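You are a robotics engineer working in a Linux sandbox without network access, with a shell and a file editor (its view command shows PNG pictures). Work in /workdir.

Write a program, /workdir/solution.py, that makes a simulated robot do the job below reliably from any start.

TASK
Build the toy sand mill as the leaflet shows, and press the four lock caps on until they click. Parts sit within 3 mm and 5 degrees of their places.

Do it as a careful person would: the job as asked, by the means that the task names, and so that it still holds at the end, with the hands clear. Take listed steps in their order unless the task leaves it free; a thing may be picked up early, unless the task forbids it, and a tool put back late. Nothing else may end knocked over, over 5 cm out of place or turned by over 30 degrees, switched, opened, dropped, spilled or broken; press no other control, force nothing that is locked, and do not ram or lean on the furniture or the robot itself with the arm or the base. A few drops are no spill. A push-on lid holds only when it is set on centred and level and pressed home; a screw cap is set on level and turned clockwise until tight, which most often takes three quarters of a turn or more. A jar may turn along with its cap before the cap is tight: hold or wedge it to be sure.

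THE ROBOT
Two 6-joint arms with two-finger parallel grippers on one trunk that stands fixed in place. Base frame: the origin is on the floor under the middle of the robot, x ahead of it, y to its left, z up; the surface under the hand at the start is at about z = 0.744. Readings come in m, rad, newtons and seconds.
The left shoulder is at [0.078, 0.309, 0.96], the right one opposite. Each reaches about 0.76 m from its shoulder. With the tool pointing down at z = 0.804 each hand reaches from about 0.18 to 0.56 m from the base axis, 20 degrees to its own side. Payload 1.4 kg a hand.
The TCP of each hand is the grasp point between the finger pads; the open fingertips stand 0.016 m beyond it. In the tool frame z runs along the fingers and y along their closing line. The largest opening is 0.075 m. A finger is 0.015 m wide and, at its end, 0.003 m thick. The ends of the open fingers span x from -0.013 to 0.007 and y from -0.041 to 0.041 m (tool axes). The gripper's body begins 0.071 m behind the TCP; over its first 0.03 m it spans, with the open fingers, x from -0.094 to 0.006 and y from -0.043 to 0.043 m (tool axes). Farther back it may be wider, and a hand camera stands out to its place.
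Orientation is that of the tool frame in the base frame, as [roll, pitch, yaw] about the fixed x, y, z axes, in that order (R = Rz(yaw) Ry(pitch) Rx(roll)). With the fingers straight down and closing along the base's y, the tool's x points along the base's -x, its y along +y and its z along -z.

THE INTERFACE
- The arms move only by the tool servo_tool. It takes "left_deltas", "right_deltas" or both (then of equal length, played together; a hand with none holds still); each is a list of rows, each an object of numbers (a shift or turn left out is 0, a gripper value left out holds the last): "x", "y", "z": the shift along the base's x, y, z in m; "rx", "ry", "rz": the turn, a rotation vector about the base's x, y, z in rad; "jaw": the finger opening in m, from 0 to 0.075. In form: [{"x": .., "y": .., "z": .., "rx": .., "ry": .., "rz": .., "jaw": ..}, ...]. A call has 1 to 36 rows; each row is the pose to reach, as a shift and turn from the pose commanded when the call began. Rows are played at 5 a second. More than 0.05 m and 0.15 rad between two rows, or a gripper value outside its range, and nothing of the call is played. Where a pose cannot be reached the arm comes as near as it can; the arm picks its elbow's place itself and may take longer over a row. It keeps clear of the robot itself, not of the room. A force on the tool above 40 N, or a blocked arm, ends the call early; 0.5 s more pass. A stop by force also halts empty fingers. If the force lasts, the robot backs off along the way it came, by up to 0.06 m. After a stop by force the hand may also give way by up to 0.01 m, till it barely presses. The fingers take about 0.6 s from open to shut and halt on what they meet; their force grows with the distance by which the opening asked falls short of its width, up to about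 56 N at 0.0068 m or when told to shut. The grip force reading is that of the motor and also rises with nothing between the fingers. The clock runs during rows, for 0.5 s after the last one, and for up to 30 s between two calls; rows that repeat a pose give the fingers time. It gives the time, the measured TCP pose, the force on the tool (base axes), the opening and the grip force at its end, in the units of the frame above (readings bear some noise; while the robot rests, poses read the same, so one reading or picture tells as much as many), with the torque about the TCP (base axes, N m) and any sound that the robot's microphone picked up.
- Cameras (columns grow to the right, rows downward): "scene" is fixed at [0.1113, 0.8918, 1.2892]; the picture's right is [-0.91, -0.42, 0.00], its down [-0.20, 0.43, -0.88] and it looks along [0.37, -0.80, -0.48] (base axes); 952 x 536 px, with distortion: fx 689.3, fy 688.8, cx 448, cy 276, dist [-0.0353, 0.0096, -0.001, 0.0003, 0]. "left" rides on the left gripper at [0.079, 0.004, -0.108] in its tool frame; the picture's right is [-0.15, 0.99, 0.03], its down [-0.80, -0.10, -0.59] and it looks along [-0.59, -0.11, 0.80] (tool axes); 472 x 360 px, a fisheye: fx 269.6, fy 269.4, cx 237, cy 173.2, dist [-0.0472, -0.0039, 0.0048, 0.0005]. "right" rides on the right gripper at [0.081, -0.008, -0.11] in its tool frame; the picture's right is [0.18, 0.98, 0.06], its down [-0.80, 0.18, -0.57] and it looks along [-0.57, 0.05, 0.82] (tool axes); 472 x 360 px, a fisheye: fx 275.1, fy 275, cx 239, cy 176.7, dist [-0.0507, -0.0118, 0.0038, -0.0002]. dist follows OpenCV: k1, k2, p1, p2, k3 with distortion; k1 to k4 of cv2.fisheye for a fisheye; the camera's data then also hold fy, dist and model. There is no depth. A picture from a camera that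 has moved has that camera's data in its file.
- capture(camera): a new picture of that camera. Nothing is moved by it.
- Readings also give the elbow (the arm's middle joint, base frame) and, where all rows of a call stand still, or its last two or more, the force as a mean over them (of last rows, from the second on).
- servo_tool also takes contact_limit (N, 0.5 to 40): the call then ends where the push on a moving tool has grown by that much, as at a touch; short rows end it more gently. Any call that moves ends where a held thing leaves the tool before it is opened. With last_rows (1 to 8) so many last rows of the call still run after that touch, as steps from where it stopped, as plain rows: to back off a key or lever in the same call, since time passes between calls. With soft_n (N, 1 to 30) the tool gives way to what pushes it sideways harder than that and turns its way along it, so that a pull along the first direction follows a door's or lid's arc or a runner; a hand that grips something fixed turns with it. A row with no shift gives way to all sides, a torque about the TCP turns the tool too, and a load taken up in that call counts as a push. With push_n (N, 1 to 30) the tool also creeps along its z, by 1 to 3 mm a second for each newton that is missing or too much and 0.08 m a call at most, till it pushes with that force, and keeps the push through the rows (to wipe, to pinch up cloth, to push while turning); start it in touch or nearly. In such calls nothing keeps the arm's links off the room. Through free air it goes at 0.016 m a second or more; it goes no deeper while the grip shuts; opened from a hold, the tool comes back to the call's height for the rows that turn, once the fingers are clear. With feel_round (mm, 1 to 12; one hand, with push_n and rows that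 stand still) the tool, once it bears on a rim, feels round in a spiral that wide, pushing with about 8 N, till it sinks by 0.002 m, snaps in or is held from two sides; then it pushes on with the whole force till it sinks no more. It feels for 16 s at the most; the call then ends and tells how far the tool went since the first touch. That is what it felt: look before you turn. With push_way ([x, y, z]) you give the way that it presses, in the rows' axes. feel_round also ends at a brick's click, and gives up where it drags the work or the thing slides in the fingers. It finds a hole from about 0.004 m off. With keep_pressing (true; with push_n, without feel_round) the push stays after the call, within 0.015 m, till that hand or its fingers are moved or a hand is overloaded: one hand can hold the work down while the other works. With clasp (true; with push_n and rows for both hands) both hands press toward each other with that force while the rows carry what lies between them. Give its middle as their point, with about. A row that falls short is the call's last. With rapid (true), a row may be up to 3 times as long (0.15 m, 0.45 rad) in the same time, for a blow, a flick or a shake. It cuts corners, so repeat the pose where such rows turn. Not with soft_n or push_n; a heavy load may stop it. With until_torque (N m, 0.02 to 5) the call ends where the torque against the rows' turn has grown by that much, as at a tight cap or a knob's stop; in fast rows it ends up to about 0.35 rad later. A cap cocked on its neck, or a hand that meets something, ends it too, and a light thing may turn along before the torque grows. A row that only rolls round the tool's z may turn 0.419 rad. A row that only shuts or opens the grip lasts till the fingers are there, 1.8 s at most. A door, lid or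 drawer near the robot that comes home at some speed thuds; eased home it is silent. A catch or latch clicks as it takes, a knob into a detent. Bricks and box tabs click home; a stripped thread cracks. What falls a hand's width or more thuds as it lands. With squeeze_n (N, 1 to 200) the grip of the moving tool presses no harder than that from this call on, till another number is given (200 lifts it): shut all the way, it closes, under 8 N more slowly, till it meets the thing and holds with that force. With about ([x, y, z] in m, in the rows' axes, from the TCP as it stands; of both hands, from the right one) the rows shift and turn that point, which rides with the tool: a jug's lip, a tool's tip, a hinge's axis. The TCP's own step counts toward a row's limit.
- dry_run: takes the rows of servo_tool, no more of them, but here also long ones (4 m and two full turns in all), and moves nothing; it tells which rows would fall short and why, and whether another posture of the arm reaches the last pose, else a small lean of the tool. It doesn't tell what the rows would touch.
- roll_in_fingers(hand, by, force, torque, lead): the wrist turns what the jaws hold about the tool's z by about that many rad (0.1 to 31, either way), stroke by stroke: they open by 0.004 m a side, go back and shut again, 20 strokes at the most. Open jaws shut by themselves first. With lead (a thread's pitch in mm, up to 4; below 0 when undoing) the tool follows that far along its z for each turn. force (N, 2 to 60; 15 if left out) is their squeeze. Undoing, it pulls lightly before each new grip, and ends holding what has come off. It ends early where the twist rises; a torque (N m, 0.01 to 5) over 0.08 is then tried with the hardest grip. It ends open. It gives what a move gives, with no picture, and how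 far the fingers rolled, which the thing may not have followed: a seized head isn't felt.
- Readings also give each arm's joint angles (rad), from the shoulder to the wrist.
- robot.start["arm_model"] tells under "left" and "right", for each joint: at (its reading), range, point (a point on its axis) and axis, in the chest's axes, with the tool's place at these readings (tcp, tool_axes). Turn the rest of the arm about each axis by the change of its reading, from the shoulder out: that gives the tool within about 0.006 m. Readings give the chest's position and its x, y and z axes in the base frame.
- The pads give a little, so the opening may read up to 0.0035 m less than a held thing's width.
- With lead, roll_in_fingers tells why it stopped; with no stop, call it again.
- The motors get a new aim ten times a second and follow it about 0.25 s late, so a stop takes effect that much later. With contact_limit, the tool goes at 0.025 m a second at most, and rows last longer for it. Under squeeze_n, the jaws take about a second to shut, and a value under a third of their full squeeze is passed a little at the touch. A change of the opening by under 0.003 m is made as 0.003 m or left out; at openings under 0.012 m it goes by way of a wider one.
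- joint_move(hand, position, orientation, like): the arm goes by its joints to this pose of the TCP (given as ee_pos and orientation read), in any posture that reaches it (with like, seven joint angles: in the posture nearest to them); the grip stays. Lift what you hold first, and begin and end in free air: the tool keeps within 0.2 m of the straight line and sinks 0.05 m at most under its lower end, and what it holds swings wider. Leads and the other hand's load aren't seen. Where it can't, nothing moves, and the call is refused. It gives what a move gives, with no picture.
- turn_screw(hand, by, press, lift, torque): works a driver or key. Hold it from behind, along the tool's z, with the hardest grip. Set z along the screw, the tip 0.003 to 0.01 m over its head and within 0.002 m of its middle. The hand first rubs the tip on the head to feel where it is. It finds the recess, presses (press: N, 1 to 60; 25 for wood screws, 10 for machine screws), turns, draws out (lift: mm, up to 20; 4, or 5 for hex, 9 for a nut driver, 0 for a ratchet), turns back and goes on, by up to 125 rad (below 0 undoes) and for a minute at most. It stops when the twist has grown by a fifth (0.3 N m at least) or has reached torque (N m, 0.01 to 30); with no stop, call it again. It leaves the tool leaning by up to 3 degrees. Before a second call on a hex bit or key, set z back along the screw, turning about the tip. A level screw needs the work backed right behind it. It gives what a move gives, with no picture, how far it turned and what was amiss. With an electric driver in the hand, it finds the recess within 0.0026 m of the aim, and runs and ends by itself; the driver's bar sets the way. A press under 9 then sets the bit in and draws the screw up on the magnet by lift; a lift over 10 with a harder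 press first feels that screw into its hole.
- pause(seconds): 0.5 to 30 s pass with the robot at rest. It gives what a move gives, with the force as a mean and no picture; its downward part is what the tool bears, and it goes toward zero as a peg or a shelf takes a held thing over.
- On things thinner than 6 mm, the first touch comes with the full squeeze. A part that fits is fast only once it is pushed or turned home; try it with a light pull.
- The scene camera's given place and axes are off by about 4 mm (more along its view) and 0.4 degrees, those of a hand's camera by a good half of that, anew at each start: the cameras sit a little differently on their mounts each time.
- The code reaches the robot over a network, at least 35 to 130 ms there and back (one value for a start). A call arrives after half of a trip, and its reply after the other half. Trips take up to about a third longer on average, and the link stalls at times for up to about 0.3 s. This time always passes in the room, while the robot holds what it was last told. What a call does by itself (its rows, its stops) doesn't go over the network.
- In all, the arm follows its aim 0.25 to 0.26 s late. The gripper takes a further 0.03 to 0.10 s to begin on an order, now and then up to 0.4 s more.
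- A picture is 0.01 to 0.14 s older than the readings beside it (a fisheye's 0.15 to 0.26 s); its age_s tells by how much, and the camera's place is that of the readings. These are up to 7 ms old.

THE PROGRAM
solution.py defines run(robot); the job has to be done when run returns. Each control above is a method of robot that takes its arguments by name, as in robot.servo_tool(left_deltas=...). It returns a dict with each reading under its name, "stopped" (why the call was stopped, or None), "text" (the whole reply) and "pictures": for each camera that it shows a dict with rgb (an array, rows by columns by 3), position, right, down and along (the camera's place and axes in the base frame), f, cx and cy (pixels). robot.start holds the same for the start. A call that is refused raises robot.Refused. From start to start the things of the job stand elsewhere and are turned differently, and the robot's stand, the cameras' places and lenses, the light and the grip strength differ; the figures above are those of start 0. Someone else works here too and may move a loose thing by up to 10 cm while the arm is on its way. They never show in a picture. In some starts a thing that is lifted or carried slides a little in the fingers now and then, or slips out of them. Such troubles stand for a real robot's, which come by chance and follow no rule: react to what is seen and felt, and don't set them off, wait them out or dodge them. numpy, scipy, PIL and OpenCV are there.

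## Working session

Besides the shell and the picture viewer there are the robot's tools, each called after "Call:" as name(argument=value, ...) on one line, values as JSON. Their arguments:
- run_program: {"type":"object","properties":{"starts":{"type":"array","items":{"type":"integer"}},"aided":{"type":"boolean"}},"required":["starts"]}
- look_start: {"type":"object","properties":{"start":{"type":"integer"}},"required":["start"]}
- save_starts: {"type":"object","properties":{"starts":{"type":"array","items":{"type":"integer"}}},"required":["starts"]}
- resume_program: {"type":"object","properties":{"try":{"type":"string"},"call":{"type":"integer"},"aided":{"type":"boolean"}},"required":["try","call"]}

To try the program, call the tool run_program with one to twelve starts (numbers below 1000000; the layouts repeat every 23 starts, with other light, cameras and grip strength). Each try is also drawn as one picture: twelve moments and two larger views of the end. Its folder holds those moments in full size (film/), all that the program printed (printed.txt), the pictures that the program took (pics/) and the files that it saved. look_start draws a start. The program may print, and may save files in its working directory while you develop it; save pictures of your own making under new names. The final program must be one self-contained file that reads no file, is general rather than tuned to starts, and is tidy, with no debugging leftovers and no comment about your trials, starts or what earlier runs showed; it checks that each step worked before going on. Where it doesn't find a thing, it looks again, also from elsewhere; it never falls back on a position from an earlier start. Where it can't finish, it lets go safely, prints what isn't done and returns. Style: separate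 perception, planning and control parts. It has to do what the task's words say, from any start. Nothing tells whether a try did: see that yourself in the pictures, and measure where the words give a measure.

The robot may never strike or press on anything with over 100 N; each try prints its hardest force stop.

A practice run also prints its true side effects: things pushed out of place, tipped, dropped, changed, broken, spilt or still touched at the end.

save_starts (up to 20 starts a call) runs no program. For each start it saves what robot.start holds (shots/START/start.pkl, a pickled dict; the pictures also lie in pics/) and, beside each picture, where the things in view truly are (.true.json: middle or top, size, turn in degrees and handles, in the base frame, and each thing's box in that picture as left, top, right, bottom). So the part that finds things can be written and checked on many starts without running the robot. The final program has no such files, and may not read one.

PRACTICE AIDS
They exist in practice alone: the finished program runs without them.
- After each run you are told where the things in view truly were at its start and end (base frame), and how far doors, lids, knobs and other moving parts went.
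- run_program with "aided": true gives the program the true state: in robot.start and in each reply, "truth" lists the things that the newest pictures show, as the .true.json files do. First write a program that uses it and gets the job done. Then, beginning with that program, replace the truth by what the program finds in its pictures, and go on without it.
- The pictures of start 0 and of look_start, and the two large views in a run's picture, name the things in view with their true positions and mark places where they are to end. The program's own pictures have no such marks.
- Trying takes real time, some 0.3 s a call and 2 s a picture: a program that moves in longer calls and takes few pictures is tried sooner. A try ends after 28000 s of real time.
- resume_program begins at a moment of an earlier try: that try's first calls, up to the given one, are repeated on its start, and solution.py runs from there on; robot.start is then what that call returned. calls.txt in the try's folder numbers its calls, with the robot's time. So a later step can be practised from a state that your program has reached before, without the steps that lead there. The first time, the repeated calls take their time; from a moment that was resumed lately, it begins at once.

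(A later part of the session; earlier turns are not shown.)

```bash
cd /workdir && sleep 100; tail -n 14 o1; cat src/e_plan.py
```

```text
013_start25 8s 220 missing [] dz -1.1 ds 0.0109 gauge 3.7mm 0.9900 worst 0.8 mm (hopper) yaw 2.0
013_start31 8s 220 missing [] dz -0.1 ds -0.0012 gauge 1.6mm 1.0028 worst 1.1 mm (big) yaw 1.3
013_start34 8s 220 missing [] dz 1.2 ds 0.0052 gauge 5.2mm 0.9963 worst 1.1 mm (hopper) yaw 0.7
013_start39 7s 220 missing [] dz 0.1 ds 0.0005 gauge 8.9mm 0.9980 worst 1.1 mm (hopper) yaw 0.8
013_start40 7s 220 missing [] dz -2.1 ds 0.0043 gauge 4.6mm 0.9939 worst 0.6 mm (big) yaw 0.5
013_start63 7s 220 missing [] dz -1.5 ds 0.0005 gauge 5.3mm 0.9976 worst 0.9 mm (hopper) yaw 0.5
014_start23 9s 220 missing [] dz 0.1 ds -0.0039 gauge 1.9mm 1.0019 worst 1.0 mm (big) yaw 1.1
014_start27 7s 220 missing [] dz 1.7 ds -0.0047 gauge 2.1mm 1.0034 worst 0.7 mm (base) yaw 0.5
014_start28 8s 220 missing [] dz 3.9 ds 0.0031 gauge 5.1mm 0.9995 worst 0.5 mm (short) yaw 0.5
014_start30 7s 220 missing [] dz -1.3 ds 0.0032 gauge 3.0mm 0.9996 worst 0.7 mm (cap) yaw 0.5
014_start34 10s 220 missing [] dz 1.3 ds 0.0051 gauge 5.5mm 0.9963 worst 0.9 mm (hopper) yaw 0.7
014_start38 8s 220 missing [] dz 3.1 ds -0.0024 gauge 5.1mm 1.0039 worst 0.8 mm (cap) yaw 0.7
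014_start44 7s 220 missing [] dz -2.2 ds 0.0035 gauge 1.8mm 0.9978 worst 0.7 mm (tall) yaw 0.6
014_start57 9s 220 missing [] dz 2.0 ds 0.0011 gauge 5.2mm 0.9993 worst 1.4 mm (hopper) yaw 1.3


# ======================================================================================
# Planning: where the parts belong
# ======================================================================================

class Seat:
    """A part's place in the mill: its spot over the base (mm), and the points of other seats that carry it."""

    ENTRY = {"short": PIN_HEIGHT, "tall": PIN_HEIGHT, "big": 14.0, "small": 14.0, "deck": PIN_HEIGHT + DECK_SINK,
             "cap": PIN_HEIGHT - DECK_THICKNESS, "hopper": COLLAR_TOP - DECK_THICKNESS,
             "sieve": HOPPER_HEIGHT - LEDGE_HEIGHT}
    # Sideways, in height and in angle. Wheels are seen less well, and sit either home or far off.
    TOLERANCES, WHEEL_TOLERANCES = (0.003, 0.003, 0.07), (0.0045, 0.004, 0.07)

    def __init__(self, kind, spot, anchors):
        self.kind, self.spot, self.anchors, self.part = kind, np.array(spot, float), anchors, None
        self.entry = self.ENTRY.get(kind, 0) * MM

    def nominal(self, world):
        return world.where(world.base) @ pose(self.spot * MM * world.scale)

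    def actual(self, world):
        """The pose that fits the carrying parts as they really stand."""
        T, size = self.nominal(world), MM * world.scale
        if any(seat.part is None for seat, _ in self.anchors):
            return T
        wanted = np.array([(x, y, self.spot[2]) - self.spot for _, (x, y) in self.anchors]) * size
        found = np.array([apply(inverse(T) @ world.where(seat.part), point + (self.spot - seat.spot) * size)
                          for (seat, _), point in zip(self.anchors, wanted)])
        a, b = wanted - wanted.mean(0), found - found.mean(0)
        turn = rot(EZ * math.atan2(np.cross(a, b)[:, 2].sum(), (a * b).sum() + 1e-9))
        return T @ pose(found.mean(0) - turn @ wanted.mean(0), turn)

    def centring(self, world):
        """The shift that takes a part with play in this seat half way back to the mill's middle."""
        return (inverse(self.actual(world)) @ self.nominal(world))[:3, 3] * [0.5, 0.5, 0]

    def offset(self, world, part):
        """How far a part is from this seat: sideways, in height and in angle, leaving out turns that don't matter."""
        T = inverse(self.actual(world)) @ world.where(part)
        axes = [1] if self.kind in WHEELS else [2] if self.kind in ROUND else [0, 1, 2]
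        return np.array([np.linalg.norm(T[:2, 3]), abs(T[2, 3]), math.acos(min(np.abs(np.diag(T)[axes]).min(), 1))])

    def holds(self, world, part):
        return bool(np.all(self.offset(world, part) < (self.WHEEL_TOLERANCES if self.kind in WHEELS else self.TOLERANCES)))

    def fill(self, part):
        self.part, part.built = part, True


def leaflet(base):
    """The seats in the order of the leaflet's steps."""
    ground = Seat("base", (0, 0, 0), [])
    ground.part = base
    seats, below, z = [], {1: ground, -1: ground}, PLATE_HEIGHT
    for frame, wheel in zip(FRAMES, WHEELS):
        below = {j: Seat(frame, (0, j * PIN_Y, z), [(below[j], (i * PIN_X, j * PIN_Y)) for i in (1, -1)]) for j in below}
        axle = Seat(wheel, (0, 0, z + BAR_TOP[frame] + AXLE_RADIUS), [(below[j], (0, j * PIN_Y)) for j in below])
        seats += [below[1], below[-1], axle]
        z += POST_HEIGHT[frame]
    pins = [(below[j], (i * PIN_X, j * PIN_Y)) for i, j in CORNERS]
    deck = Seat("deck", (0, 0, z - DECK_SINK), pins)
    caps = [Seat("cap", (x, y, z + DECK_THICKNESS), [(frame, (x, y))]) for frame, (x, y) in pins]
    hopper = Seat("hopper", (0, 0, z + DECK_THICKNESS + 1.2), [(deck, (0, 0))])
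    return seats + [deck] + caps + [hopper, Seat("sieve", hopper.spot + LEDGE_HEIGHT * EZ, [(hopper, (0, 0))])]


# ======================================================================================
# Planning: room to move
# ======================================================================================

TRAVEL_ROOM = 0.022


class Obstacles:
    """The table, the beam that carries the arms and some parts at given poses, as points."""

    FAR = 0.03
    BEAM = MM * np.array([(x, y, z) for y in range(-BEAM_HALF, BEAM_HALF + 1, 10)
                          for x, z in [(BEAM_FRONT, z) for z in range(BEAM_FOOT, BEAM_TOP, 20)]
                          + [(x, BEAM_TOP) for x in range(BEAM_FRONT, 50, -20)]])

    def __init__(self, world, scene):
        self.world, self.table = world, world.table_height
        self.points = np.vstack([self.BEAM] + [apply(T, part.shape.skin * world.scale) for part, T in scene])
        self.tree = cKDTree(self.points)

    def distance(self, shape, T, scale=1.0):
        near = self.tree.query_ball_point(apply(T, shape.centre * scale), shape.radius * scale + self.FAR)
        local = apply(inverse(T), self.points[near]) / scale
        local = local[((local > shape.low - self.FAR) & (local < shape.high + self.FAR)).all(1)]
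        return min(shape.distance(local).min() * scale, self.FAR) if len(local) else self.FAR

    def height(self, shape, T, scale=1.0):
        return (shape.corners @ T[2, :3]).min() * scale + T[2, 3] - self.table

    def finger_room(self, tool, opening):
        return min(self.distance(SHAPES["finger+"], tool @ pose(EY * opening / 2)),
                   self.distance(SHAPES["finger-"], tool @ pose(-EY * opening / 2)))

    def finger_height(self, tool, opening):
        return min(self.height(SHAPES["finger+"], tool @ pose(EY * opening / 2)),
                   self.height(SHAPES["finger-"], tool @ pose(-EY * opening / 2)))

    def room(self, hand, tool, opening, q=None):
        """The least distance between the arm and the obstacles; its bulky bodies count as 4 mm nearer."""
        arm = self.world.arms[hand]
        read, points, _ = arm.kin.chain(arm.true_joints(tool) if q is None else q)
        elbow, wrist, centre = apply(tool @ inverse(read), points[2:5])
        bodies = [("palm", tool), ("bracket", tool), ("wrist", pose(wrist, turning(EZ, centre - wrist))),
                  ("link", pose(elbow, turning(EZ, wrist - elbow)))]
        bulk = min(min(self.distance(SHAPES[kind], T) - 0.004, self.height(SHAPES[kind], T)) for kind, T in bodies)
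        return min(bulk, self.finger_room(tool, opening))


def joint_line(a, b, step=0.07):
    return list(np.linspace(a, b, int(np.abs((b - a) * [1, 1, 1, 0.7, 0.6, 0.5]).max() / step) + 2)[1:])


def route(world, hand, goal, opening):
    """Joint angles along a way to the goal's joint angles: up, across and down, as low as is safe.
    With a load, the way up slopes toward the goal where there is room."""
    arm, start = world.arms[hand], world.postures[hand].joints
    obstacles = Obstacles(world, [(part, T) for part, T in world.scene() if part.holder != hand])
    load = [(part.shape, part.node.guess().T) for part in world.known() if part.holder == hand]

    def room(q):
        tool = arm.tool(q).T
        rooms = [obstacles.room(hand, tool, opening, q), tool[2, 3] - (0.02 if load else 0.11) - obstacles.table]
        for shape, T in load:
            rooms += [obstacles.distance(shape, tool @ T, world.scale), obstacles.height(shape, tool @ T, world.scale)]
        return min(rooms)

    def rise(q, height):
        way, T = [q], arm.kin.forward(q)
        while T[2, 3] < height - 0.01:
            T = shifted(T, 0.02 * EZ)
            way.append(arm.kin.nearest(T))
        return way

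    options = []
    lowest = min(arm.kin.forward(q)[2, 3] for q in (start, goal))
    for height in np.arange(lowest, max(lowest, obstacles.table + 0.36) + 0.01, 0.04):
        up, down = rise(start, height), rise(goal, height)[::-1]
        across = joint_line(up[-1], down[0])
        options.append((min(room(q) for q in [up[-1]] + across), up, across, down))
        if options[-1][0] > TRAVEL_ROOM:
            break
    _, up, across, down = max(options, key=lambda option: option[0])
    for i, j in itertools.product(range(0, len(up) - 2, 2), range(len(across) - 1, 0, -3)) if load else ():
        slope = joint_line(up[i], across[j])
        if all(room(q) > TRAVEL_ROOM for q in slope[:1] + slope[::-1]):
            return up[1:i + 1] + slope + across[j + 1:] + down[1:]
    return up[1:] + across + down[1:]


def viewpoints(world, spot, distance, parked, openly):
    """Up to two hands with tool poses from which their cameras see a spot from near by and from different sides,
    and if it is to be seen openly, rather with nothing in between."""
    obstacles, views = Obstacles(world, world.scene()), []
    for hand, swing, tilt, extra in itertools.product(HANDS, (-0.9, -0.45, 0, 0.45, 0.9), (-0.3, 0, 0.25, 0.5, 0.75),
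                                                      (0, 0.05, 0.12, 0.22)):
        arm = world.arms[hand]
        x, y, _ = spot - arm.kin.origin
        turn = rot(EZ * (math.atan2(y, x) + swing)) @ rot(EY * (math.pi - tilt))
        T = pose(spot - turn @ [-0.03, 0, distance + extra], turn)
        if (T[0, 3] > 0.2 and T[2, 3] > obstacles.table + min(distance, 0.12) and arm.slack(T) > 0.15
                and obstacles.room(hand, T, WIDEST) > 0.024):
            sight = np.linspace(spot, (T @ arm.mount.guess().T)[:3, 3], 60)[8:]
            blocked = openly and obstacles.tree.query(sight)[0].min() < 0.008
            views.append((6 * extra + abs(tilt - 0.3) + 0.5 * (hand in parked) + 2 * blocked, hand, T, turn @ [-0.4, 0, 0.9]))
    pairs = itertools.combinations(views, 2)
    return [view[1:3] for view in min(pairs, key=lambda p: p[0][0] + p[1][0] + p[0][3] @ p[1][3], default=views)]


# ======================================================================================
# Planning: how to hold a part, and where to take it
# ======================================================================================

PICK_SLACK, RELEASE_SLACK, WIDEST, PAD_GIVE = 0.02, 0.011, 0.075, 0.001
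TILTS = np.radians([-45, -37, -30, -22, -12, 0, 10, 20, 30, 38, 45, 50, 55, 60, 64, 68, 72, 76, 80])
Handle = collections.namedtuple("Handle", "point axis is_round width overlap cost skews room", defaults=[(0,), PICK_SLACK])
Move = collections.namedtuple("Move", "cost part hand hold goal action")


class Hold(collections.namedtuple("Hold", "T width cost way seated room", defaults=[PICK_SLACK])):
    """The tool's pose in a part's frame before and after the fingers shut, the side that it comes from, and the
    room for opening them. Without a width, the shut fingers only hook the part."""

    def opening(self, slack):
        return min(self.width + min(slack, self.room), WIDEST) if self.width else 0.0


def handles(kind, up):
    """Places to grip, in mm. The fingertips go past the point by the overlap."""
    if kind == "base":
        for i, j in CORNERS:
            yield Handle((i * PIN_X, j * PIN_Y, PLATE_HEIGHT + 7), EZ, True, 2 * PIN_RADIUS, 4.5, 0)
    elif kind in FRAMES:
        depth, room = (7, 0.014) if kind == "short" and up[2] < 0.9 else (12, PICK_SLACK)
        yield Handle((0, 0, BAR_TOP[kind] - 6), EY, False, 9.5, 11, 0)
        for side in (1, -1):
            yield Handle((side * PIN_X, 0, POST_HEIGHT[kind] - depth), EZ, True, 2 * POST_RADIUS, 7, 2, room=room)
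            yield Handle((side * PIN_X, 0, POST_HEIGHT[kind] + 7), EZ, True, 2 * PIN_RADIUS, 5.5, 12)
    elif kind in WHEELS:
        yield Handle((0, 0, 0), EY, False, 2 * DRUM_HALF, -5 - DRUM_RADIUS[kind] / 4, 0)
        for side in (1, -1):
            yield Handle((0, side * 38, 0), EY, True, 2 * AXLE_RADIUS, 8, 8, (0, 0.4, -0.4))
    elif kind == "hopper":
        yield Handle((0, 0, SPOUT_HEIGHT / 2), EZ, True, 2 * SPOUT_RADIUS, 4, 3)
        for way in level(unit(circle(1, 24)), 0):
            yield Handle((HOPPER_RADIUS - 1) * way + HOPPER_HEIGHT * EZ, way, False, HOPPER_WALL, 4.2, 0)
    elif kind == "sieve":
        yield Handle((0, 0, 15), EZ, True, 2 * KNOB_RADIUS, 8.5, 0)
        yield Handle((0, 0, 1), EZ, True, 2 * SIEVE_RADIUS, 8, 3)
    elif kind == "cap":
        yield Handle((0, 0, 8), EZ, True, 2 * CAP_RADIUS, 5.7, 0)
        yield Handle((0, 0, CAP_HEIGHT / 2), EZ, False, CAP_HEIGHT, 6.5, 3)
    else:
        yield Handle((0, 0, COLLAR_TOP - 4), EZ, True, 2 * COLLAR_RADIUS, 8.5, 0)


def tool_turn(line, up, tilt):
    """Tool axes with this closing line, tilted about it from pointing down; and that downward direction."""
    down = unit(line * (up @ line) - up)
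    back, cos, sin = skew(line) @ down, math.cos(tilt), math.sin(tilt)
    return np.array([cos * back + sin * down, line, cos * down - sin * back]).T, down


def holds(kind, up, scale):
    """Ways to hold a part with a level closing line; up is given in the part's frame."""
    found = []
    for point, axis, is_round, width, overlap, cost, skews, room in handles(kind, up):
        if not is_round:
            lines = [axis, -axis] if abs(axis @ up) < 0.4 else []
        elif abs(axis @ up) > 0.9:
            lines = [rot(axis * k * math.pi / 12) @ EX for k in range(24)]
        else:
            lines = [unit(np.cross(axis, up)) * side for side in (1, -1)]
        point, way = np.array(point) * scale * MM, EZ if width == HOPPER_WALL else up
        for line, tilt in itertools.product(lines, TILTS):
            R, down = tool_turn(line, way, tilt)
            sink = overlap - 6 * math.cos(tilt) - TIP_HALF * abs(math.sin(tilt))
            tip = overlap * R[:, 2] if overlap < 0 else 6 * R[:, 2] + sink * down
            T = pose((tip - TIP_LENGTH * R[:, 2]) * MM, R)
            hold = Hold(pose(point) @ T, width * MM * scale, cost, way, pose(point) @ T, room)
            found += [hold._replace(T=pose(point, rot(up * angle)) @ T, cost=cost + 15 * abs(angle)) for angle in skews]
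    return found


def hooks(kind, up, away, scale):
    """Ways to lay the flank of the shut fingers over an edge of a low part, with the tips pointing this way."""
< truncated lines 268-322 >
...8])).sum((-1, -2)))
        return np.where(slack > 0.06, cost, np.inf)

    def fits(self, hold):
        """Whether the gripper is clear of the part itself."""
        key = hold.seated.tobytes()
        if key not in self.fitting:
            fingers = not hold.width or all(self.own.finger_room(hold.seated, hold.opening(gap)) > room
                                            for gap, room in ((0.005, 0.0002), (0.011, 0.0014)))
            self.fitting[key] = fingers and self.own.distance(SHAPES["palm"], hold.seated) > 0.002
        return self.fitting[key]

    def squeeze(self, hand, hold, place, slack):
        """The cost of how narrow it is around the arm with this hold on the part at this pose."""
        tool, opening = place @ hold.T, hold.opening(slack)
        if not self.fits(hold) or self.others.finger_height(tool, opening) < 0.001:
            return np.inf
        key = (hand, slack, (tool.round(4) + 0.0).tobytes())
        if key not in self.rooms:
            room = np.inf
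            for lift in (0.004, 0.022, 0.045):
                if room > 0.002:
                    room = min(room, self.others.room(hand, shifted(tool, lift * EZ), opening))
            self.rooms[key] = room
        room = self.rooms[key]
        return (max(0.01 - room, 0) / 0.004) ** 2 if room > 0.002 else np.inf

    def best_holds(self, hands, options, places, count):
        """Each hand's cheapest holds that work at all places, as (cost, hand, hold, which alternative pose).
        A place is (its alternative poses, finger slack, weight)."""
        tools = [poses[:, None] @ np.reshape([hold.T for hold in options], (-1, 4, 4)) for poses, _, _ in places]
        best = []
        for hand in hands:
            found = []
            bound = sum(self.effort(hand, t, weight) + weight * np.array([hold.cost for hold in options])
                        for t, (_, _, weight) in zip(tools, places))
            for variant, index in zip(*np.unravel_index(np.argsort(bound, axis=None), bound.shape)):
                cost = bound[variant, index]
                if cost >= (found[-1][0] if len(found) == count else np.inf):
                    break
                for poses, slack, _ in places:
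                    if cost < np.inf:
                        cost += self.squeeze(hand, options[index], poses[variant % len(poses)], slack)
                if cost < np.inf:
                    found = sorted(found + [(cost, hand, options[index], variant)], key=lambda f: f[0])[:count]
            best += found
        return sorted(best, key=lambda f: f[0])

    def picks(self, count, options=None, places=()):
        """The best holds where the part is that also work at some further places."""
        options = self.options if options is None else options
        if self.part.holder not in HANDS:
            places = [(self.T[None], PICK_SLACK, 0.3), *places]
        return self.best_holds(self.hands, options, places, count) if places else [(0, self.hands[0], options[0], 0)]

    def endings(self, T):
        """The best holds for fitting the part at this pose."""
        options = [hold for hold in holds(self.part.kind, EZ, self.world.scale) if hold.cost < 5]
        return self.best_holds(HANDS, options, [(T[None], RELEASE_SLACK, 1.0)], 4)

    def to_seat(self, T, spots, regrip):
        """The first move of the cheapest way to this pose: straight there, or by a new grip on the way."""
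        goals, options = T @ symmetries(self.part.kind), [hold for hold in self.options if hold.cost < 5]
        moves = [Move(cost + 99 * regrip, self.part, hand, hold, goals[variant], "fit")
                 for cost, hand, hold, variant in self.picks(1, options, [(goals, RELEASE_SLACK, 1.0)])]
        if not moves or moves[0].cost > self.RELAY_COST + 0.5:
            moves.append(self.relay(self.picks(4), self.endings(T), spots))
        return cheapest(moves)

    def right(self, spots):
        """A move that stands a fallen part up, tips it a step toward that, or lays it where that can be done.
        A cap is let go just above the table, which the fingertips would meet first."""
        kind, up = self.part.kind, self.T[2, :3]
        natural = unit(up * [1, 0, 1]) if kind in WHEELS else EZ
        axis = unit(np.cross(up + 0.01 * EY, natural))
        leans, moves, usable = np.radians(self.RIGHTING.get(kind, (0,))), [], []
        for lean in leans[leans < lean_of(kind, self.T) - 0.3]:
            rest = shifted(self.resting(turning(natural, EZ) @ rot(axis * lean)), 0.003 * (kind == "cap") * EZ)
            usable = [hold for hold in self.options if self.clears_table(rest @ hold.seated, hold) and self.fits(hold)]
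            move = self.relay(self.picks(8, usable), None, spots, rest) if usable else None
            moves.append(move and move._replace(cost=move.cost + 2.4 * lean))
        endings = [(hold.cost, hand, hold, 0) for hold in usable for hand in HANDS
                   if self.clears_table(self.resting(self.T[:3, :3]) @ hold.T, hold)]
        lay = lambda endings: self.relay(self.picks(4), endings, spots, self.resting(self.T[:3, :3]))
        return cheapest(moves) or lay(endings) or lay(None)

    def drag(self):
        """A move that draws a part which is too far for a grip toward the arm."""
        moves = []
        for hand, swing in itertools.product(HANDS, (-0.45, -0.2, 0, 0.2, 0.45)):
            away = rot(EZ * swing) @ unit((self.T[:3, 3] - self.world.arms[hand].kin.origin) * [1, 1, 0])
            options = hooks(self.part.kind, self.T[2, :3], away @ self.T[:3, :3], self.world.scale)
            moves.append(self.slide(shifted(self.T, -self.DRAG * away), options, [hand]))
        return cheapest(moves)

    def slide(self, goal, options, hands):
        if self.others.distance(self.part.shape, goal, self.world.scale) < 0.008:
            return None
        places = [(self.T[None], PICK_SLACK, 0.3), (goal[None], RELEASE_SLACK, 0.3)]
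        return cheapest(Move(cost, self.part, hand, hold, goal, "slide")
                        for cost, hand, hold, _ in self.best_holds(hands, options, places, 1))

    def clears_table(self, tool, hold):
        heights = [self.others.height(SHAPES[kind], tool) for kind in ("palm", "bracket")]
        return abs(tool[2, 1]) < 0.35 and min(heights + [self.others.finger_height(tool, hold.width)]) > 0.001

    def relay(self, starts, endings, spots, rest=None):
        """The cheapest move, if any, that takes the part by one of the starts and sets it down, upright or resting
        like this, where one of the endings (None: any hold) can be taken."""
        stands, crowding = self.stands(spots, self.resting(np.eye(3)) if rest is None else rest)
        if not starts or not len(stands) or endings == []:
            return None
        turns = symmetries(self.part.kind)[::3 if self.part.kind in ROUND else 1] if rest is None else [np.eye(4)]
        legs = [(RELEASE_SLACK, [(cost, hand, hold._replace(T=hold.seated)) for cost, hand, hold, _ in starts]),
                (PICK_SLACK, [(cost, hand, hold._replace(T=T @ hold.T)) for cost, hand, hold, _ in endings or []
                              for T in turns])][:2 if endings else 1]
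        costs = [np.array([cost + self.effort(hand, stands @ hold.T, 0.3) for cost, hand, hold in choices])
                 for _, choices in legs]
        bound, best = self.RELAY_COST + crowding + sum(leg.min(0) for leg in costs), None
        for index in np.argsort(bound)[:150]:
            cost, chosen = bound[index], [leg[:, index].argmin() for leg in costs]
            if cost >= (best.cost if best else np.inf):
                break
            for (slack, choices), choice in zip(legs, chosen):
                cost += self.squeeze(*choices[choice][1:], stands[index], slack)
            best = cheapest([best, Move(cost, self.part, *starts[chosen[0]][1:3], stands[index], "relay")])
        return best

    def resting(self, turn):
        """The pose in which the part, turned like this, touches the table with its middle over the origin."""
        shape, scale = self.part.shape, self.world.scale
        x, y, _ = turn @ shape.centre * scale
        return pose([-x, -y, self.world.table_height - (shape.corners @ turn[2]).min() * scale], turn)

    def stands(self, spots, rest):
        """Poses in which the part could be set on the table, and the cost of their nearness to other things and
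        to where the table may end."""
        radius = np.hypot(*apply(rest, self.part.shape.corners * self.world.scale).T[:2]).max()
        gaps = cKDTree(self.others.points[:, :2]).query(spots[:, :2])[0] - radius
        outside = np.maximum(radius - spots[:, 3], 0)
        usable = (gaps > 0.012) & (outside < 0.05) & (spots[:, 2] > radius + 0.01 * (outside > 0))
        spots, gaps, outside = spots[usable, :2], gaps[usable], outside[usable]
        to_mill = np.linalg.norm(spots - self.world.where(self.world.base)[:2, 3], axis=1)
        crowding = np.maximum(0.045 - gaps, 0) * 20 + np.maximum(0.16 + radius - to_mill, 0) * 10 + to_mill + 150 * outside
        yaws = np.array([pose(turn=rot(EZ * yaw)) @ rest for yaw in np.radians(np.arange(0, 360, 20))])
        stands = np.tile(yaws, (len(spots), 1, 1, 1))
        stands[..., :2, 3] += spots[:, None]
        return stands.reshape(-1, 4, 4), np.repeat(crowding, len(yaws))


def cheapest(moves):
    return min((move for move in moves if move and move.cost < np.inf), key=lambda move: move.cost, default=None)


class Foreman:
    """Chooses the next move: what has to be done ahead for later steps first, then the leaflet's next step."""

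    BASE_SHIFT, BASE_TURN, TOO_HARD = 0.035, math.radians(22), 3.6

    def __init__(self, world, seats, spots):
        self.world, self.seats, self.spots = world, seats, spots
        self.helped, self.base_origin = collections.Counter(), None

    def next_move(self, seat, regrip):
        """Of the parts for a seat, those that have fallen or lie on the mill come first: they may be in the way."""
        world, scene = self.world, self.world.scene()
        held = [part for part, _ in scene if part.holder in HANDS]
        move = None if held else self.base_move() or self.early_move()
        planners = [Planner(world, part, scene) for part in held or self.loose()
                    if part.kind == seat.kind and self.helped[part] < 12]
        for group in ([planner for planner in planners if planner.astray], planners):
            move = move or cheapest(planner.to_seat(seat.actual(world), self.spots, regrip) if held or planner.upright
                                    else planner.right(self.spots) for planner in group)
        if move is not None:
            self.helped[move.part] += move.action != "fit"
        return move

    def loose(self):
        return [part for part in self.world.known() if not part.built]

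    def future(self, base):
        """The steps to come with the base at this pose: each one's part, goal and the mill as it stands by then."""
        world, loose = self.world, self.loose()
        carry = base @ inverse(world.where(world.base))
        mill = [(part, carry @ T) for part, T in world.scene() if part.built]
        for seat in self.seats:
            part = next((part for part in loose if part.kind == seat.kind), None)
            if seat.part is None and part is not None:
                loose.remove(part)
                yield part, carry @ seat.nominal(world), mill
                mill = mill + [(part, carry @ seat.nominal(world))]

    def base_move(self):
        """Slide the bare base a little if some seat is hard or impossible to reach."""
        world, base = self.world, self.world.base
        if any(part.holder is base for part in world.known()) or self.helped[base] >= 3:
            return None

        def hardest(T):
            return max(min([ending[0] for ending in Planner(world, part, mill).endings(goal)], default=99)
                       for part, goal, mill in self.future(T))

        origin = self.base_origin = world.where(base) if self.base_origin is None else self.base_origin
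        now, planner, moves = hardest(world.where(base)), Planner(world, base, world.scene()), []
        for hand, share, turn in itertools.product(HANDS, (1, 0), (-1, 0, 1)) if now > self.TOO_HARD else ():
            way = unit((world.arms[hand].kin.origin - origin[:3, 3]) * [1, 1, 0])
            goal = moved(origin, np.r_[way * share * self.BASE_SHIFT, EZ * turn * self.BASE_TURN])
            move = planner.slide(goal, planner.options, HANDS)
            moves.append(move and move._replace(cost=hardest(goal) + 0.1 * move.cost))
        return cheapest(move for move in moves if move and move.cost < now - 1)

    def early_move(self):
        """Fetch a part that couldn't be taken when its turn comes."""
        steps = list(self.future(self.world.where(self.world.base)))
        for index, (part, _, mill) in enumerate(steps):
            waiting = [(other, self.world.where(other)) for other, _, _ in steps[index:] if other.kind != part.kind]
            if not Planner(self.world, part, mill + waiting).picks(1):
                move = self.fetch(part, steps, self.spots, 2)
                if move is not None and self.helped[move.part] < 8:
                    return move
        return None

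    def fetch(self, part, steps, spots, depth):
        """Bring a part to a handy place, or else take away something that is in the way of that."""
        world, scene = self.world, self.world.scene()
        goal, mill = next((goal, mill) for other, goal, mill in steps if other is part)
        planner, alone = Planner(world, part, scene), Planner(world, part, steps[0][2])
        if planner.picks(1):
            if not planner.upright:
                return planner.right(spots)
            return Planner(world, part, scene + mill).relay(planner.picks(4), Planner(world, part, mill).endings(goal), spots)
        wish = cheapest(Move(cost, part, hand, hold, alone.T, "relay") for cost, hand, hold, _ in alone.picks(1))
        if wish is None and planner.drag():
            return planner.drag()
        wish = wish or alone.drag()
        if wish is None or not depth:
            return None
        lane = np.linspace(alone.T[:2, 3], world.arms[wish.hand].kin.origin[:2], 30)[:12]
        spots = spots[cKDTree(lane).query(spots[:, :2])[0] > 0.12]
        for other, _, _ in steps:
            obstacle = Obstacles(world, [(other, world.where(other))])
            room = min(min(obstacle.room(wish.hand, shifted(T @ wish.hold.T, 0.004 * EZ), wish.hold.opening(PICK_SLACK)),
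                           obstacle.distance(part.shape, T, world.scale) - 0.006) for T in (alone.T, wish.goal))
            move = self.fetch(other, steps, spots, depth - 1) if other is not part and room <= 0.002 else None
            if move is not None:
                return move
        return None
```

```bash
cd /workdir && cat src/x_drop.py src/x_run.py src/x_dbg.py mk.sh final.sh mv.sh att.py; cp solution.py bak/solution_017.py; cp -r src bak/src_018; ls resume.txt; ./mk.sh src/x_dbg.py src/x_drop.py src/x_run.py && python3 -c "import solution"
```

```text
_follow = Arm.follow
def follow_and_drop(self, path, jaw=None, free=True):
    rig = self.rig; path = list(path)
    if not hasattr(rig, 'rng'): rig.rng = np.random.default_rng(int(abs(rig.robot.start['left_force'][0] * 1e3 + rig.robot.start['pictures']['scene']['f'] * 1e4))); rig.drops = 0
    held = rig.world.held(self.hand)
    if self.gripping and held and len(path) > 14 and rig.drops < 4 and rig.rng.random() < 0.25:
        rig.drops += 1; k = int(rig.rng.integers(3, 14))
        _follow(self, path[:k], jaw, free); self.open(self.gap + 0.012); self.grip()
        dbg('SETBACK FORCED DROP', self.tool[:3, 3] * 1000)
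        raise Setback('forced drop')
    _follow(self, path, jaw, free)
Arm.follow = follow_and_drop
def run(robot):
    global DBG
    DBG = open('dbg.txt', 'w')
    robot = Logged(robot)
    try:
        if robot.start['time'] > 0:
            path = open('/workdir/resume.txt').read().strip()
            b = load_checkpoint(path); b.rig.robot = robot; robot.n += int(os.path.basename(path)[:-4]); b.rig.read(robot.start)
        else:
            b = Builder(robot)
        b.build(); b.finish()
    except Exception:
        import traceback; dbg(traceback.format_exc()); print('crash')
    dbg('END wall %.0f cpu %.0f' % (time.time() - robot.t0, time.process_time()))

np.set_printoptions(precision=1, suppress=True, linewidth=200)
def dbg(*a): print(*a, flush=True, file=DBG)
def dbg_picture(rig, pic, watched):
    w = rig.world; now = w.postures; w.postures = pic.postures; cam, th = w.view(pic); w.postures = now
    B = [(kd, inverse(pic.camera) @ cam @ T if kd in KIT else T, s) for kd, T, s in w.bodies(th)]
    ol = Outline(pic, B, range(len(B))); k = 2; im = cv2.resize(pic.rgb, None, fx=k, fy=k, interpolation=cv2.INTER_CUBIC)
    for p in ol.pixel: cv2.circle(im, tuple(((p + .5) * k * 16 - 8).astype(int).tolist()), 12, (0, 255, 255), -1, cv2.LINE_AA, 4)
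    rig.npic = getattr(rig, 'npic', 0) + 1; os.makedirs('o', exist_ok=True)
    if pic.name == 'scene' and watched:
        im = cv2.getRectSubPix(im, (944, 720), tuple(map(float, 2 * pic.locate(w.where(watched[0])[None, :3, 3])[0])))
    cv2.imwrite('o/%03d.jpg' % rig.npic, im[:, :, ::-1], [1, 85])
    dbg('      pic', rig.npic, pic.name, ' '.join('%s %d/%.2f' % (p.kind, *pic.matches.get(p, (0, 0))) for p in dict.fromkeys(watched)))
def dbg_move(b, m):
    t = b.world.where(m.part) @ m.hold.T
    dbg('MOVE', m.part.kind, m.hand, 'tilt %.0f' % np.degrees(np.arctan2(-t[2, 0], -t[2, 2])), 'width %.0f' % (m.hold.width * 1000), m.action, 'cost %.1f' % m.cost, b.world.where(m.part)[:3, 3] * 1000, '->', m.goal[:3, 3] * 1000, 'call', b.rig.robot.n - 1, 'wall %.0f cpu %.0f' % (time.time() - b.rig.robot.t0, time.process_time()))
def dbg_truth(b, part):
    th = b.rig.robot.out.get('truth')
    if not th: return
    base = [t for t in th if t['name'] == 'mill base']; c = b.world.where(part)[:3, 3]
    own = sorted((t for t in th if t['name'] == NAMES[part.kind]), key=lambda t: np.linalg.norm(t['centre'][:2] - c[:2]))
    if base and own:
        B = pose(base[0]['centre'][:2] + [base[0]['foot_top_z'][0]], rot(EZ * np.radians(base[0]['yaw']))); t = own[0]
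        dbg('   TRUTH', apply(inverse(B), t['centre']) * 1000 / b.world.scale, 'z', (np.array(t['foot_top_z']) - B[2, 3]) * 1000 / b.world.scale, 'yaw', wrap(t['yaw'] - base[0]['yaw'], 180), 'tilt', t['tilt'], 'base', base[0]['centre'], base[0]['yaw'])
def dbg_checkpoint(b):
    r = b.rig.robot; b.rig.robot = None; os.makedirs('ck', exist_ok=True)
    class P(pickle.Pickler):
        def persistent_id(self, o):
            if isinstance(o, Shape): return 'S' + [k for k, v in SHAPES.items() if v is o][0]
            if isinstance(o, type) and globals().get(o.__name__) is o: return 'C' + o.__name__
    with open('ck/%d.pkl' % (r.n - 1), 'wb') as f: P(f).dump(b)
    b.rig.robot = r
def load_checkpoint(path):
    class U(pickle.Unpickler):
        def persistent_load(self, k): return SHAPES[k[1:]] if k[0] == 'S' else globals()[k[1:]]
    b = U(open(path, 'rb')).load(); b.world.rng = np.random.default_rng(0); return b
def dbg_true(b, part):
    own = sorted((t for t in b.rig.robot.out.get('truth') or [] if t['name'] == NAMES[part.kind]), key=lambda t: np.linalg.norm(t['centre'] - b.world.middle(part)))
    return [(t['centre'], t['tilt']) for t in own[:1]]
#!/bin/bash
# mk.sh dev-tail : builds a dev solution
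cat $(ls src/[a-h]_*.py | grep -v dev) src/x_log.py "$@" > solution.py && python3 -m py_compile solution.py
#!/bin/bash
# builds the final solution
cat $(ls src/[a-h]_*.py | grep -v dev) | grep -v '# dev$' > solution.py && python3 -m py_compile solution.py && grep -n "dbg\|# dev\|open(\"\|open('" solution.py; wc -l solution.py
#!/bin/bash
# mv.sh run n [exclude] : the n-th move's log
awk -v n=$2 '/^MOVE/{k++} k==n' runs/$1/dbg.txt | grep -Ev "${3:-^$}" | sed 's/  */ /g; s/array//g' | cut -c1-${W:-160}
import glob,sys,re
for d in sorted(glob.glob(f'/workdir/runs/{sys.argv[1]}*')):
    out=[];n=0
    for l in open(d+'/dbg.txt'):
        if l.startswith('MOVE'):
            w=l.split();out.append([w[1][:2]+w[2][0].upper()+w[4]+{'fit':'','relay':'>','slide':'~'}[w[7]],0,''])
        elif l.startswith('   in ['): out[-1][1]+=1
        elif l.startswith('SETBACK') and out: out[-1][2]+='!'
        elif 'ABSENT' in l: out[-1][2]+='A'
        elif 'thud' in l: out[-1][2]+='T'
        elif l.startswith(('DONE','NOT DONE','END','Traceback')): out.append([l.strip(),0,''])
    print(d.split('start')[1],' '.join(a+(':%d'%b if b>1 else '')+c for a,b,c in out))ls: cannot access 'resume.txt': No such file or directory
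```

Call:
run_program(starts=[0,1,2,3,4,7], aided=true)

```text
start 0: the program ran to its end; ended at 1169 s after 565 calls; force stops 0; side effects: none; picture: runs/018_start0/film.png
truly, at the start (base frame, m): mill base middle [0.445, 0.115, 0.756], turned 86.0 degrees; short side frame middle [0.636, 0.216, 0.778], turned -39.0 degrees; short side frame middle [0.557, 0.429, 0.778], turned -177.0 degrees; big paddle wheel middle [0.702, -0.279, 0.778], turned 176.0 degrees; tall side frame middle [0.481, 0.292, 0.793], turned -94.0 degrees; tall side frame middle [0.552, 0.32, 0.793], turned -105.0 degrees; small paddle wheel middle [0.325, 0.208, 0.769], turned 13.0 degrees; top deck middle [0.515, -0.144, 0.755], turned -50.0 degrees; sand hopper middle [0.347, 0.348, 0.771], turned 26.0 degrees; hopper sieve middle [0.485, -0.26, 0.755], turned -42.0 degrees; lock cap middle [0.365, -0.206, 0.752], turned 38.0 degrees; lock cap middle [0.385, -0.132, 0.752], turned -153.0 degrees; lock cap middle [0.603, -0.322, 0.752], turned 87.0 degrees; lock cap middle [0.347, 0.054, 0.752], turned 90.0 degrees
truly, at the end (base frame, m): mill base middle [0.446, 0.114, 0.756], turned 85.0 degrees; short side frame middle [0.48, 0.111, 0.79], turned -95.0 degrees; short side frame middle [0.411, 0.117, 0.79], turned 85.0 degrees; big paddle wheel middle [0.445, 0.114, 0.796], turned -95.0 degrees; tall side frame middle [0.48, 0.111, 0.86], turned 85.0 degrees; tall side frame middle [0.411, 0.117, 0.86], turned 85.0 degrees; small paddle wheel middle [0.446, 0.114, 0.862], turned -95.0 degrees; top deck middle [0.445, 0.114, 0.904], turned -95.0 degrees; sand hopper middle [0.589, 0.289, 0.771], turned -115.0 degrees; hopper sieve middle [0.485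, -0.26, 0.755], turned -42.0 degrees; lock cap middle [0.476, 0.073, 0.907], turned 103.0 degrees; lock cap middle [0.408, 0.079, 0.907], turned -153.0 degrees; lock cap middle [0.414, 0.155, 0.907], turned 94.0 degrees; lock cap middle [0.483, 0.149, 0.907], turned 32.0 degrees
Setback: the big paddle wheel isn't where it was
Setback: forced drop
Setback: forced drop
Setback: forced drop
Setback: forced drop
Setback: no way is seen to fit a sand hopper
Setback: no way is seen to fit a sand hopper
Setback: no way is seen to fit a sand hopper
Setback: no way is seen to fit a sand hopper
Setback: no way is seen to fit a sand hopper
Setback: no way is seen to fit a sand hopper
Setback: no way is seen to fit a sand hopper
Setback: no way is seen to fit a sand hopper
Setback: no way is seen to fit a sand hopper
Not fitted: sand hopper, hopper sieve

start 1: the program ran to its end; ended at 1000 s after 560 calls; force stops 0; side effects: none; picture: runs/018_start1/film.png
truly, at the start (base frame, m): mill base middle [0.482, -0.018, 0.75], turned 172.0 degrees; short side frame middle [0.517, 0.129, 0.772], turned -113.0 degrees; short side frame middle [0.581, 0.14, 0.772], turned -97.0 degrees; big paddle wheel middle [0.64, -0.13, 0.772], turned 72.0 degrees; tall side frame middle [0.492, 0.388, 0.787], turned -108.0 degrees; tall side frame middle [0.458, 0.2, 0.787], turned -56.0 degrees; small paddle wheel middle [0.702, 0.321, 0.763], turned 114.0 degrees; top deck middle [0.399, -0.439, 0.749], turned -56.0 degrees; sand hopper middle [0.713, -0.493, 0.765], turned -105.0 degrees; hopper sieve middle [0.407, -0.312, 0.75], turned 137.0 degrees; lock cap middle [0.356, -0.277, 0.746], turned -159.0 degrees; lock cap middle [0.533, -0.157, 0.746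], turned -63.0 degrees; lock cap middle [0.512, -0.434, 0.746], turned -87.0 degrees; lock cap middle [0.546, -0.294, 0.746], turned -46.0 degrees
truly, at the end (base frame, m): mill base middle [0.481, -0.017, 0.75], turned 172.0 degrees; short side frame middle [0.476, -0.051, 0.784], turned 172.0 degrees; short side frame middle [0.486, 0.017, 0.784], turned 172.0 degrees; big paddle wheel middle [0.482, -0.018, 0.79], turned -8.0 degrees; tall side frame middle [0.476, -0.051, 0.853], turned -8.0 degrees; tall side frame middle [0.486, 0.017, 0.853], turned -8.0 degrees; small paddle wheel middle [0.481, -0.017, 0.856], turned -8.0 degrees; top deck middle [0.482, -0.017, 0.897], turned -8.0 degrees; sand hopper middle [0.481, -0.017, 0.919], turned -49.0 degrees; hopper sieve middle [0.481, -0.018, 0.951], turned 150.0 degrees; lock cap middle [0.439, -0.046, 0.9], turned -113.0 degrees; lock cap middle [0.524, 0.012, 0.9], turned -36.0 degrees; lock cap middle [0.448, 0.022, 0.9], turned -27.0 degrees; lock cap middle [0.514, -0.056, 0.9], turned -12.0 degrees
Setback: forced drop
Setback: forced drop
Setback: forced drop
Setback: forced drop
The sand mill is built, and all four caps clicked.

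start 2: the program ran to its end; ended at 1417 s after 729 calls; force stops 0; side effects: none; picture: runs/018_start2/film.png
truly, at the start (base frame, m): mill base middle [0.564, 0.124, 0.748], turned -64.0 degrees; short side frame middle [0.552, 0.365, 0.771], turned 81.0 degrees; short side frame middle [0.658, 0.406, 0.771], turned -107.0 degrees; big paddle wheel middle [0.331, -0.16, 0.771], turned -75.0 degrees; tall side frame middle [0.473, 0.367, 0.785], turned -59.0 degrees; tall side frame middle [0.304, 0.343, 0.785], turned 52.0 degrees; small paddle wheel middle [0.387, 0.201, 0.762], turned -14.0 degrees; top deck middle [0.529, -0.191, 0.747], turned 130.0 degrees; sand hopper middle [0.41, 0.482, 0.763], turned 97.0 degrees; hopper sieve middle [0.364, -0.026, 0.747], turned 163.0 degrees; lock cap middle [0.666, -0.074, 0.744], turned -110.0 degrees; lock cap middle [0.521, -0.096, 0.744], turned -17.0 degrees; lock cap middle [0.394, 0.033, 0.744], turned -109.0 degrees; lock cap middle [0.369, 0.069, 0.744], turned 83.0 degrees
truly, at the end (base frame, m): mill base middle [0.562, 0.126, 0.748], turned -63.0 degrees; short side frame middle [0.531, 0.11, 0.783], turned -63.0 degrees; short side frame middle [0.593, 0.142, 0.783], turned 117.0 degrees; big paddle wheel middle [0.562, 0.125, 0.789], turned 117.0 degrees; tall side frame middle [0.531, 0.11, 0.854], turned -63.0 degrees; tall side frame middle [0.593, 0.142, 0.854], turned 117.0 degrees; small paddle wheel middle [0.563, 0.126, 0.856], turned -63.0 degrees; top deck middle [0.561, 0.126, 0.899], turned 117.0 degrees; sand hopper middle [0.56, 0.126, 0.922], turned 55.0 degrees; hopper sieve middle [0.561, 0.126, 0.954], turned -171.0 degrees; lock cap middle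 [0.548, 0.075, 0.902], turned -98.0 degrees; lock cap middle [0.611, 0.107, 0.902], turned 17.0 degrees; lock cap middle [0.575, 0.177, 0.902], turned -106.0 degrees; lock cap middle [0.513, 0.144, 0.902], turned 125.0 degrees
Setback: forced drop
Setback: forced drop
Setback: the fingers don't get to the short side frame
Setback: forced drop
Setback: stopped in row 9 (left hand): the held thing left the tool; the commanded pose is now the measured one
Setback: forced drop
Setback: no way is seen to fit a big paddle wheel
Setback: stopped in row 6 (left hand): the held thing left the tool; the commanded pose is now the measured one
The sand mill is built, and all four caps clicked.

start 3: the program ran to its end; ended at 1422 s after 807 calls; force stops 0; side effects: none; picture: runs/018_start3/film.png
truly, at the start (base frame, m): mill base middle [0.451, 0.073, 0.758], turned -79.0 degrees; short side frame middle [0.595, 0.223, 0.781], turned 10.0 degrees; short side frame middle [0.472, 0.27, 0.781], turned -94.0 degrees; big paddle wheel middle [0.36, -0.291, 0.78], turned 81.0 degrees; tall side frame middle [0.434, 0.299, 0.795], turned -98.0 degrees; tall side frame middle [0.498, 0.503, 0.795], turned -172.0 degrees; small paddle wheel middle [0.488, -0.335, 0.771], turned -164.0 degrees; top deck middle [0.487, -0.114, 0.756], turned -45.0 degrees; sand hopper middle [0.336, 0.256, 0.773], turned 23.0 degrees; hopper sieve middle [0.303, -0.1, 0.757], turned 22.0 degrees; lock cap middle [0.255, 0.098, 0.754], turned 51.0 degrees; lock cap middle [0.301, -0.227, 0.754], turned 147.0 degrees; lock cap middle [0.286, 0.007, 0.754], turned -34.0 degrees; lock cap middle [0.268, -0.284, 0.754], turned 4.0 degrees
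truly, at the end (base frame, m): mill base middle [0.451, 0.076, 0.758], turned -79.0 degrees; short side frame middle [0.416, 0.069, 0.792], turned -79.0 degrees; short side frame middle [0.486, 0.082, 0.792], turned -79.0 degrees; big paddle wheel middle [0.45, 0.075, 0.799], turned 101.0 degrees; tall side frame middle [0.485, 0.082, 0.864], turned 101.0 degrees; tall side frame middle [0.416, 0.069, 0.864], turned 101.0 degrees; small paddle wheel middle [0.451, 0.075, 0.867], turned -79.0 degrees; top deck middle [0.451, 0.075, 0.909], turned -79.0 degrees; sand hopper middle [0.451, 0.075, 0.933], turned -31.0 degrees; hopper sieve middle [0.451, 0.076, 0.965], turned 48.0 degrees; lock cap middle [0.493, 0.043, 0.913], turned 54.0 degrees; lock cap middle [0.408, 0.107, 0.913], turned -139.0 degrees; lock cap middle [0.423, 0.03, 0.913], turned 5.0 degrees; lock cap middle [0.478, 0.121, 0.913], turned 27.0 degrees
Setback: forced drop
Setback: forced drop
Setback: the lock cap isn't where it was
Setback: the fingers don't get to the lock cap
Setback: forced drop
Setback: the fingers don't get to the lock cap
Setback: the fingers don't get to the lock cap
Setback: the fingers don't get to the lock cap
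Setback: the fingers don't get to the lock cap
Setback: the fingers missed the sand hopper
The sand mill is built, and all four caps clicked.

start 4: the program ran to its end; ended at 1710 s after 835 calls; force stops 0; side effects: none; picture: runs/018_start4/film.png
truly, at the start (base frame, m): mill base middle [0.535, 0.224, 0.762], turned -175.0 degrees; short side frame middle [0.531, 0.437, 0.784], turned -56.0 degrees; short side frame middle [0.281, 0.247, 0.784], turned -21.0 degrees; big paddle wheel middle [0.232, 0.501, 0.784], turned -25.0 degrees; tall side frame middle [0.452, 0.602, 0.798], turned 90.0 degrees; tall side frame middle [0.315, 0.463, 0.798], turned -58.0 degrees; small paddle wheel middle [0.42, 0.488, 0.775], turned -66.0 degrees; top deck middle [0.616, -0.013, 0.76], turned 137.0 degrees; sand hopper middle [0.266, -0.141, 0.776], turned -131.0 degrees; hopper sieve middle [0.398, 0.013, 0.761], turned -65.0 degrees; lock cap middle [0.435, -0.272, 0.758], turned -35.0 degrees; lock cap middle [0.358, 0.175, 0.758], turned 102.0 degrees; lock cap middle [0.279, -0.031, 0.758], turned 144.0 degrees; lock cap middle [0.346, 0.112, 0.758], turned 16.0 degrees
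truly, at the end (base frame, m): mill base middle [0.535, 0.224, 0.762], turned -175.0 degrees; short side frame middle [0.532, 0.257, 0.795], turned 5.0 degrees; short side frame middle [0.539, 0.19, 0.795], turned 5.0 degrees; big paddle wheel middle [0.535, 0.223, 0.802], turned 6.0 degrees; tall side frame middle [0.532, 0.258, 0.865], turned 6.0 degrees; tall side frame middle [0.539, 0.19, 0.865], turned -175.0 degrees; small paddle wheel middle [0.536, 0.223, 0.867], turned 5.0 degrees; top deck middle [0.536, 0.223, 0.908], turned -175.0 degrees; sand hopper middle [0.266, -0.141, 0.776], turned -131.0 degrees; hopper sieve middle [0.398, 0.013, 0.761], turned -65.0 degrees; lock cap middle [0.476, 0.065, 0.758], turned 72.0 degrees; lock cap middle [0.501, 0.186, 0.912], turned 63.0 degrees; lock cap middle [0.57, 0.261, 0.912], turned -138.0 degrees; lock cap middle [0.577, 0.193, 0.912], turned 8.0 degrees
Setback: forced drop
Setback: forced drop
Setback: forced drop
Setback: no way is seen to fit a lock cap
Setback: no way is seen to fit a lock cap
Setback: no way is seen to fit a lock cap
Setback: no way is seen to fit a lock cap
Setback: no way is seen to fit a lock cap
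Setback: no way is seen to fit a lock cap
Setback: no way is seen to fit a lock cap
Setback: no way is seen to fit a lock cap
Setback: no way is seen to fit a lock cap
Not fitted: lock cap, sand hopper, hopper sieve

start 7: the program ran to its end; ended at 1086 s after 559 calls; force stops 0; side effects: none; picture: runs/018_start7/film.png
truly, at the start (base frame, m): mill base middle [0.444, 0.314, 0.759], turned 161.0 degrees; short side frame middle [0.273, 0.261, 0.78], turned 122.0 degrees; short side frame middle [0.292, 0.773, 0.78], turned 163.0 degrees; big paddle wheel middle [0.411, 0.675, 0.78], turned -86.0 degrees; tall side frame middle [0.427, 0.547, 0.794], turned -88.0 degrees; tall side frame middle [0.536, 0.519, 0.794], turned -84.0 degrees; small paddle wheel middle [0.293, 0.499, 0.771], turned -139.0 degrees; top deck middle [0.579, 0.14, 0.757], turned -123.0 degrees; sand hopper middle [0.504, -0.026, 0.773], turned 154.0 degrees; hopper sieve middle [0.357, -0.174, 0.758], turned 83.0 degrees; lock cap middle [0.296, 0.158, 0.754], turned -130.0 degrees; lock cap middle [0.426, -0.054, 0.754], turned -96.0 degrees; lock cap middle [0.616, 0.015, 0.754], turned -8.0 degrees; lock cap middle [0.313, 0.057, 0.754], turned 99.0 degrees
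truly, at the end (base frame, m): mill base middle [0.444, 0.314, 0.759], turned 161.0 degrees; short side frame middle [0.433, 0.282, 0.791], turned 161.0 degrees; short side frame middle [0.455, 0.345, 0.791], turned 160.0 degrees; big paddle wheel middle [0.444, 0.314, 0.797], turned 161.0 degrees; tall side frame middle [0.432, 0.282, 0.859], turned 160.0 degrees; tall side frame middle [0.456, 0.345, 0.859], turned 160.0 degrees; small paddle wheel middle [0.445, 0.314, 0.862], turned 160.0 degrees; top deck middle [0.444, 0.314, 0.902], turned -20.0 degrees; sand hopper middle [0.444, 0.314, 0.924], turned -131.0 degrees; hopper sieve middle [0.444, 0.314, 0.955], turned -174.0 degrees; lock cap middle [0.42, 0.358, 0.906], turned -136.0 degrees; lock cap middle [0.491, 0.333, 0.906], turned -36.0 degrees; lock cap middle [0.397, 0.295, 0.906], turned -1.0 degrees; lock cap middle [0.467, 0.27, 0.906], turned 96.0 degrees
Setback: forced drop
Setback: the tall side frame isn't where it was
Setback: forced drop
Setback: forced drop
Setback: no way is seen to fit a big paddle wheel
Setback: forced drop
The sand mill is built, and all four caps clicked.
```

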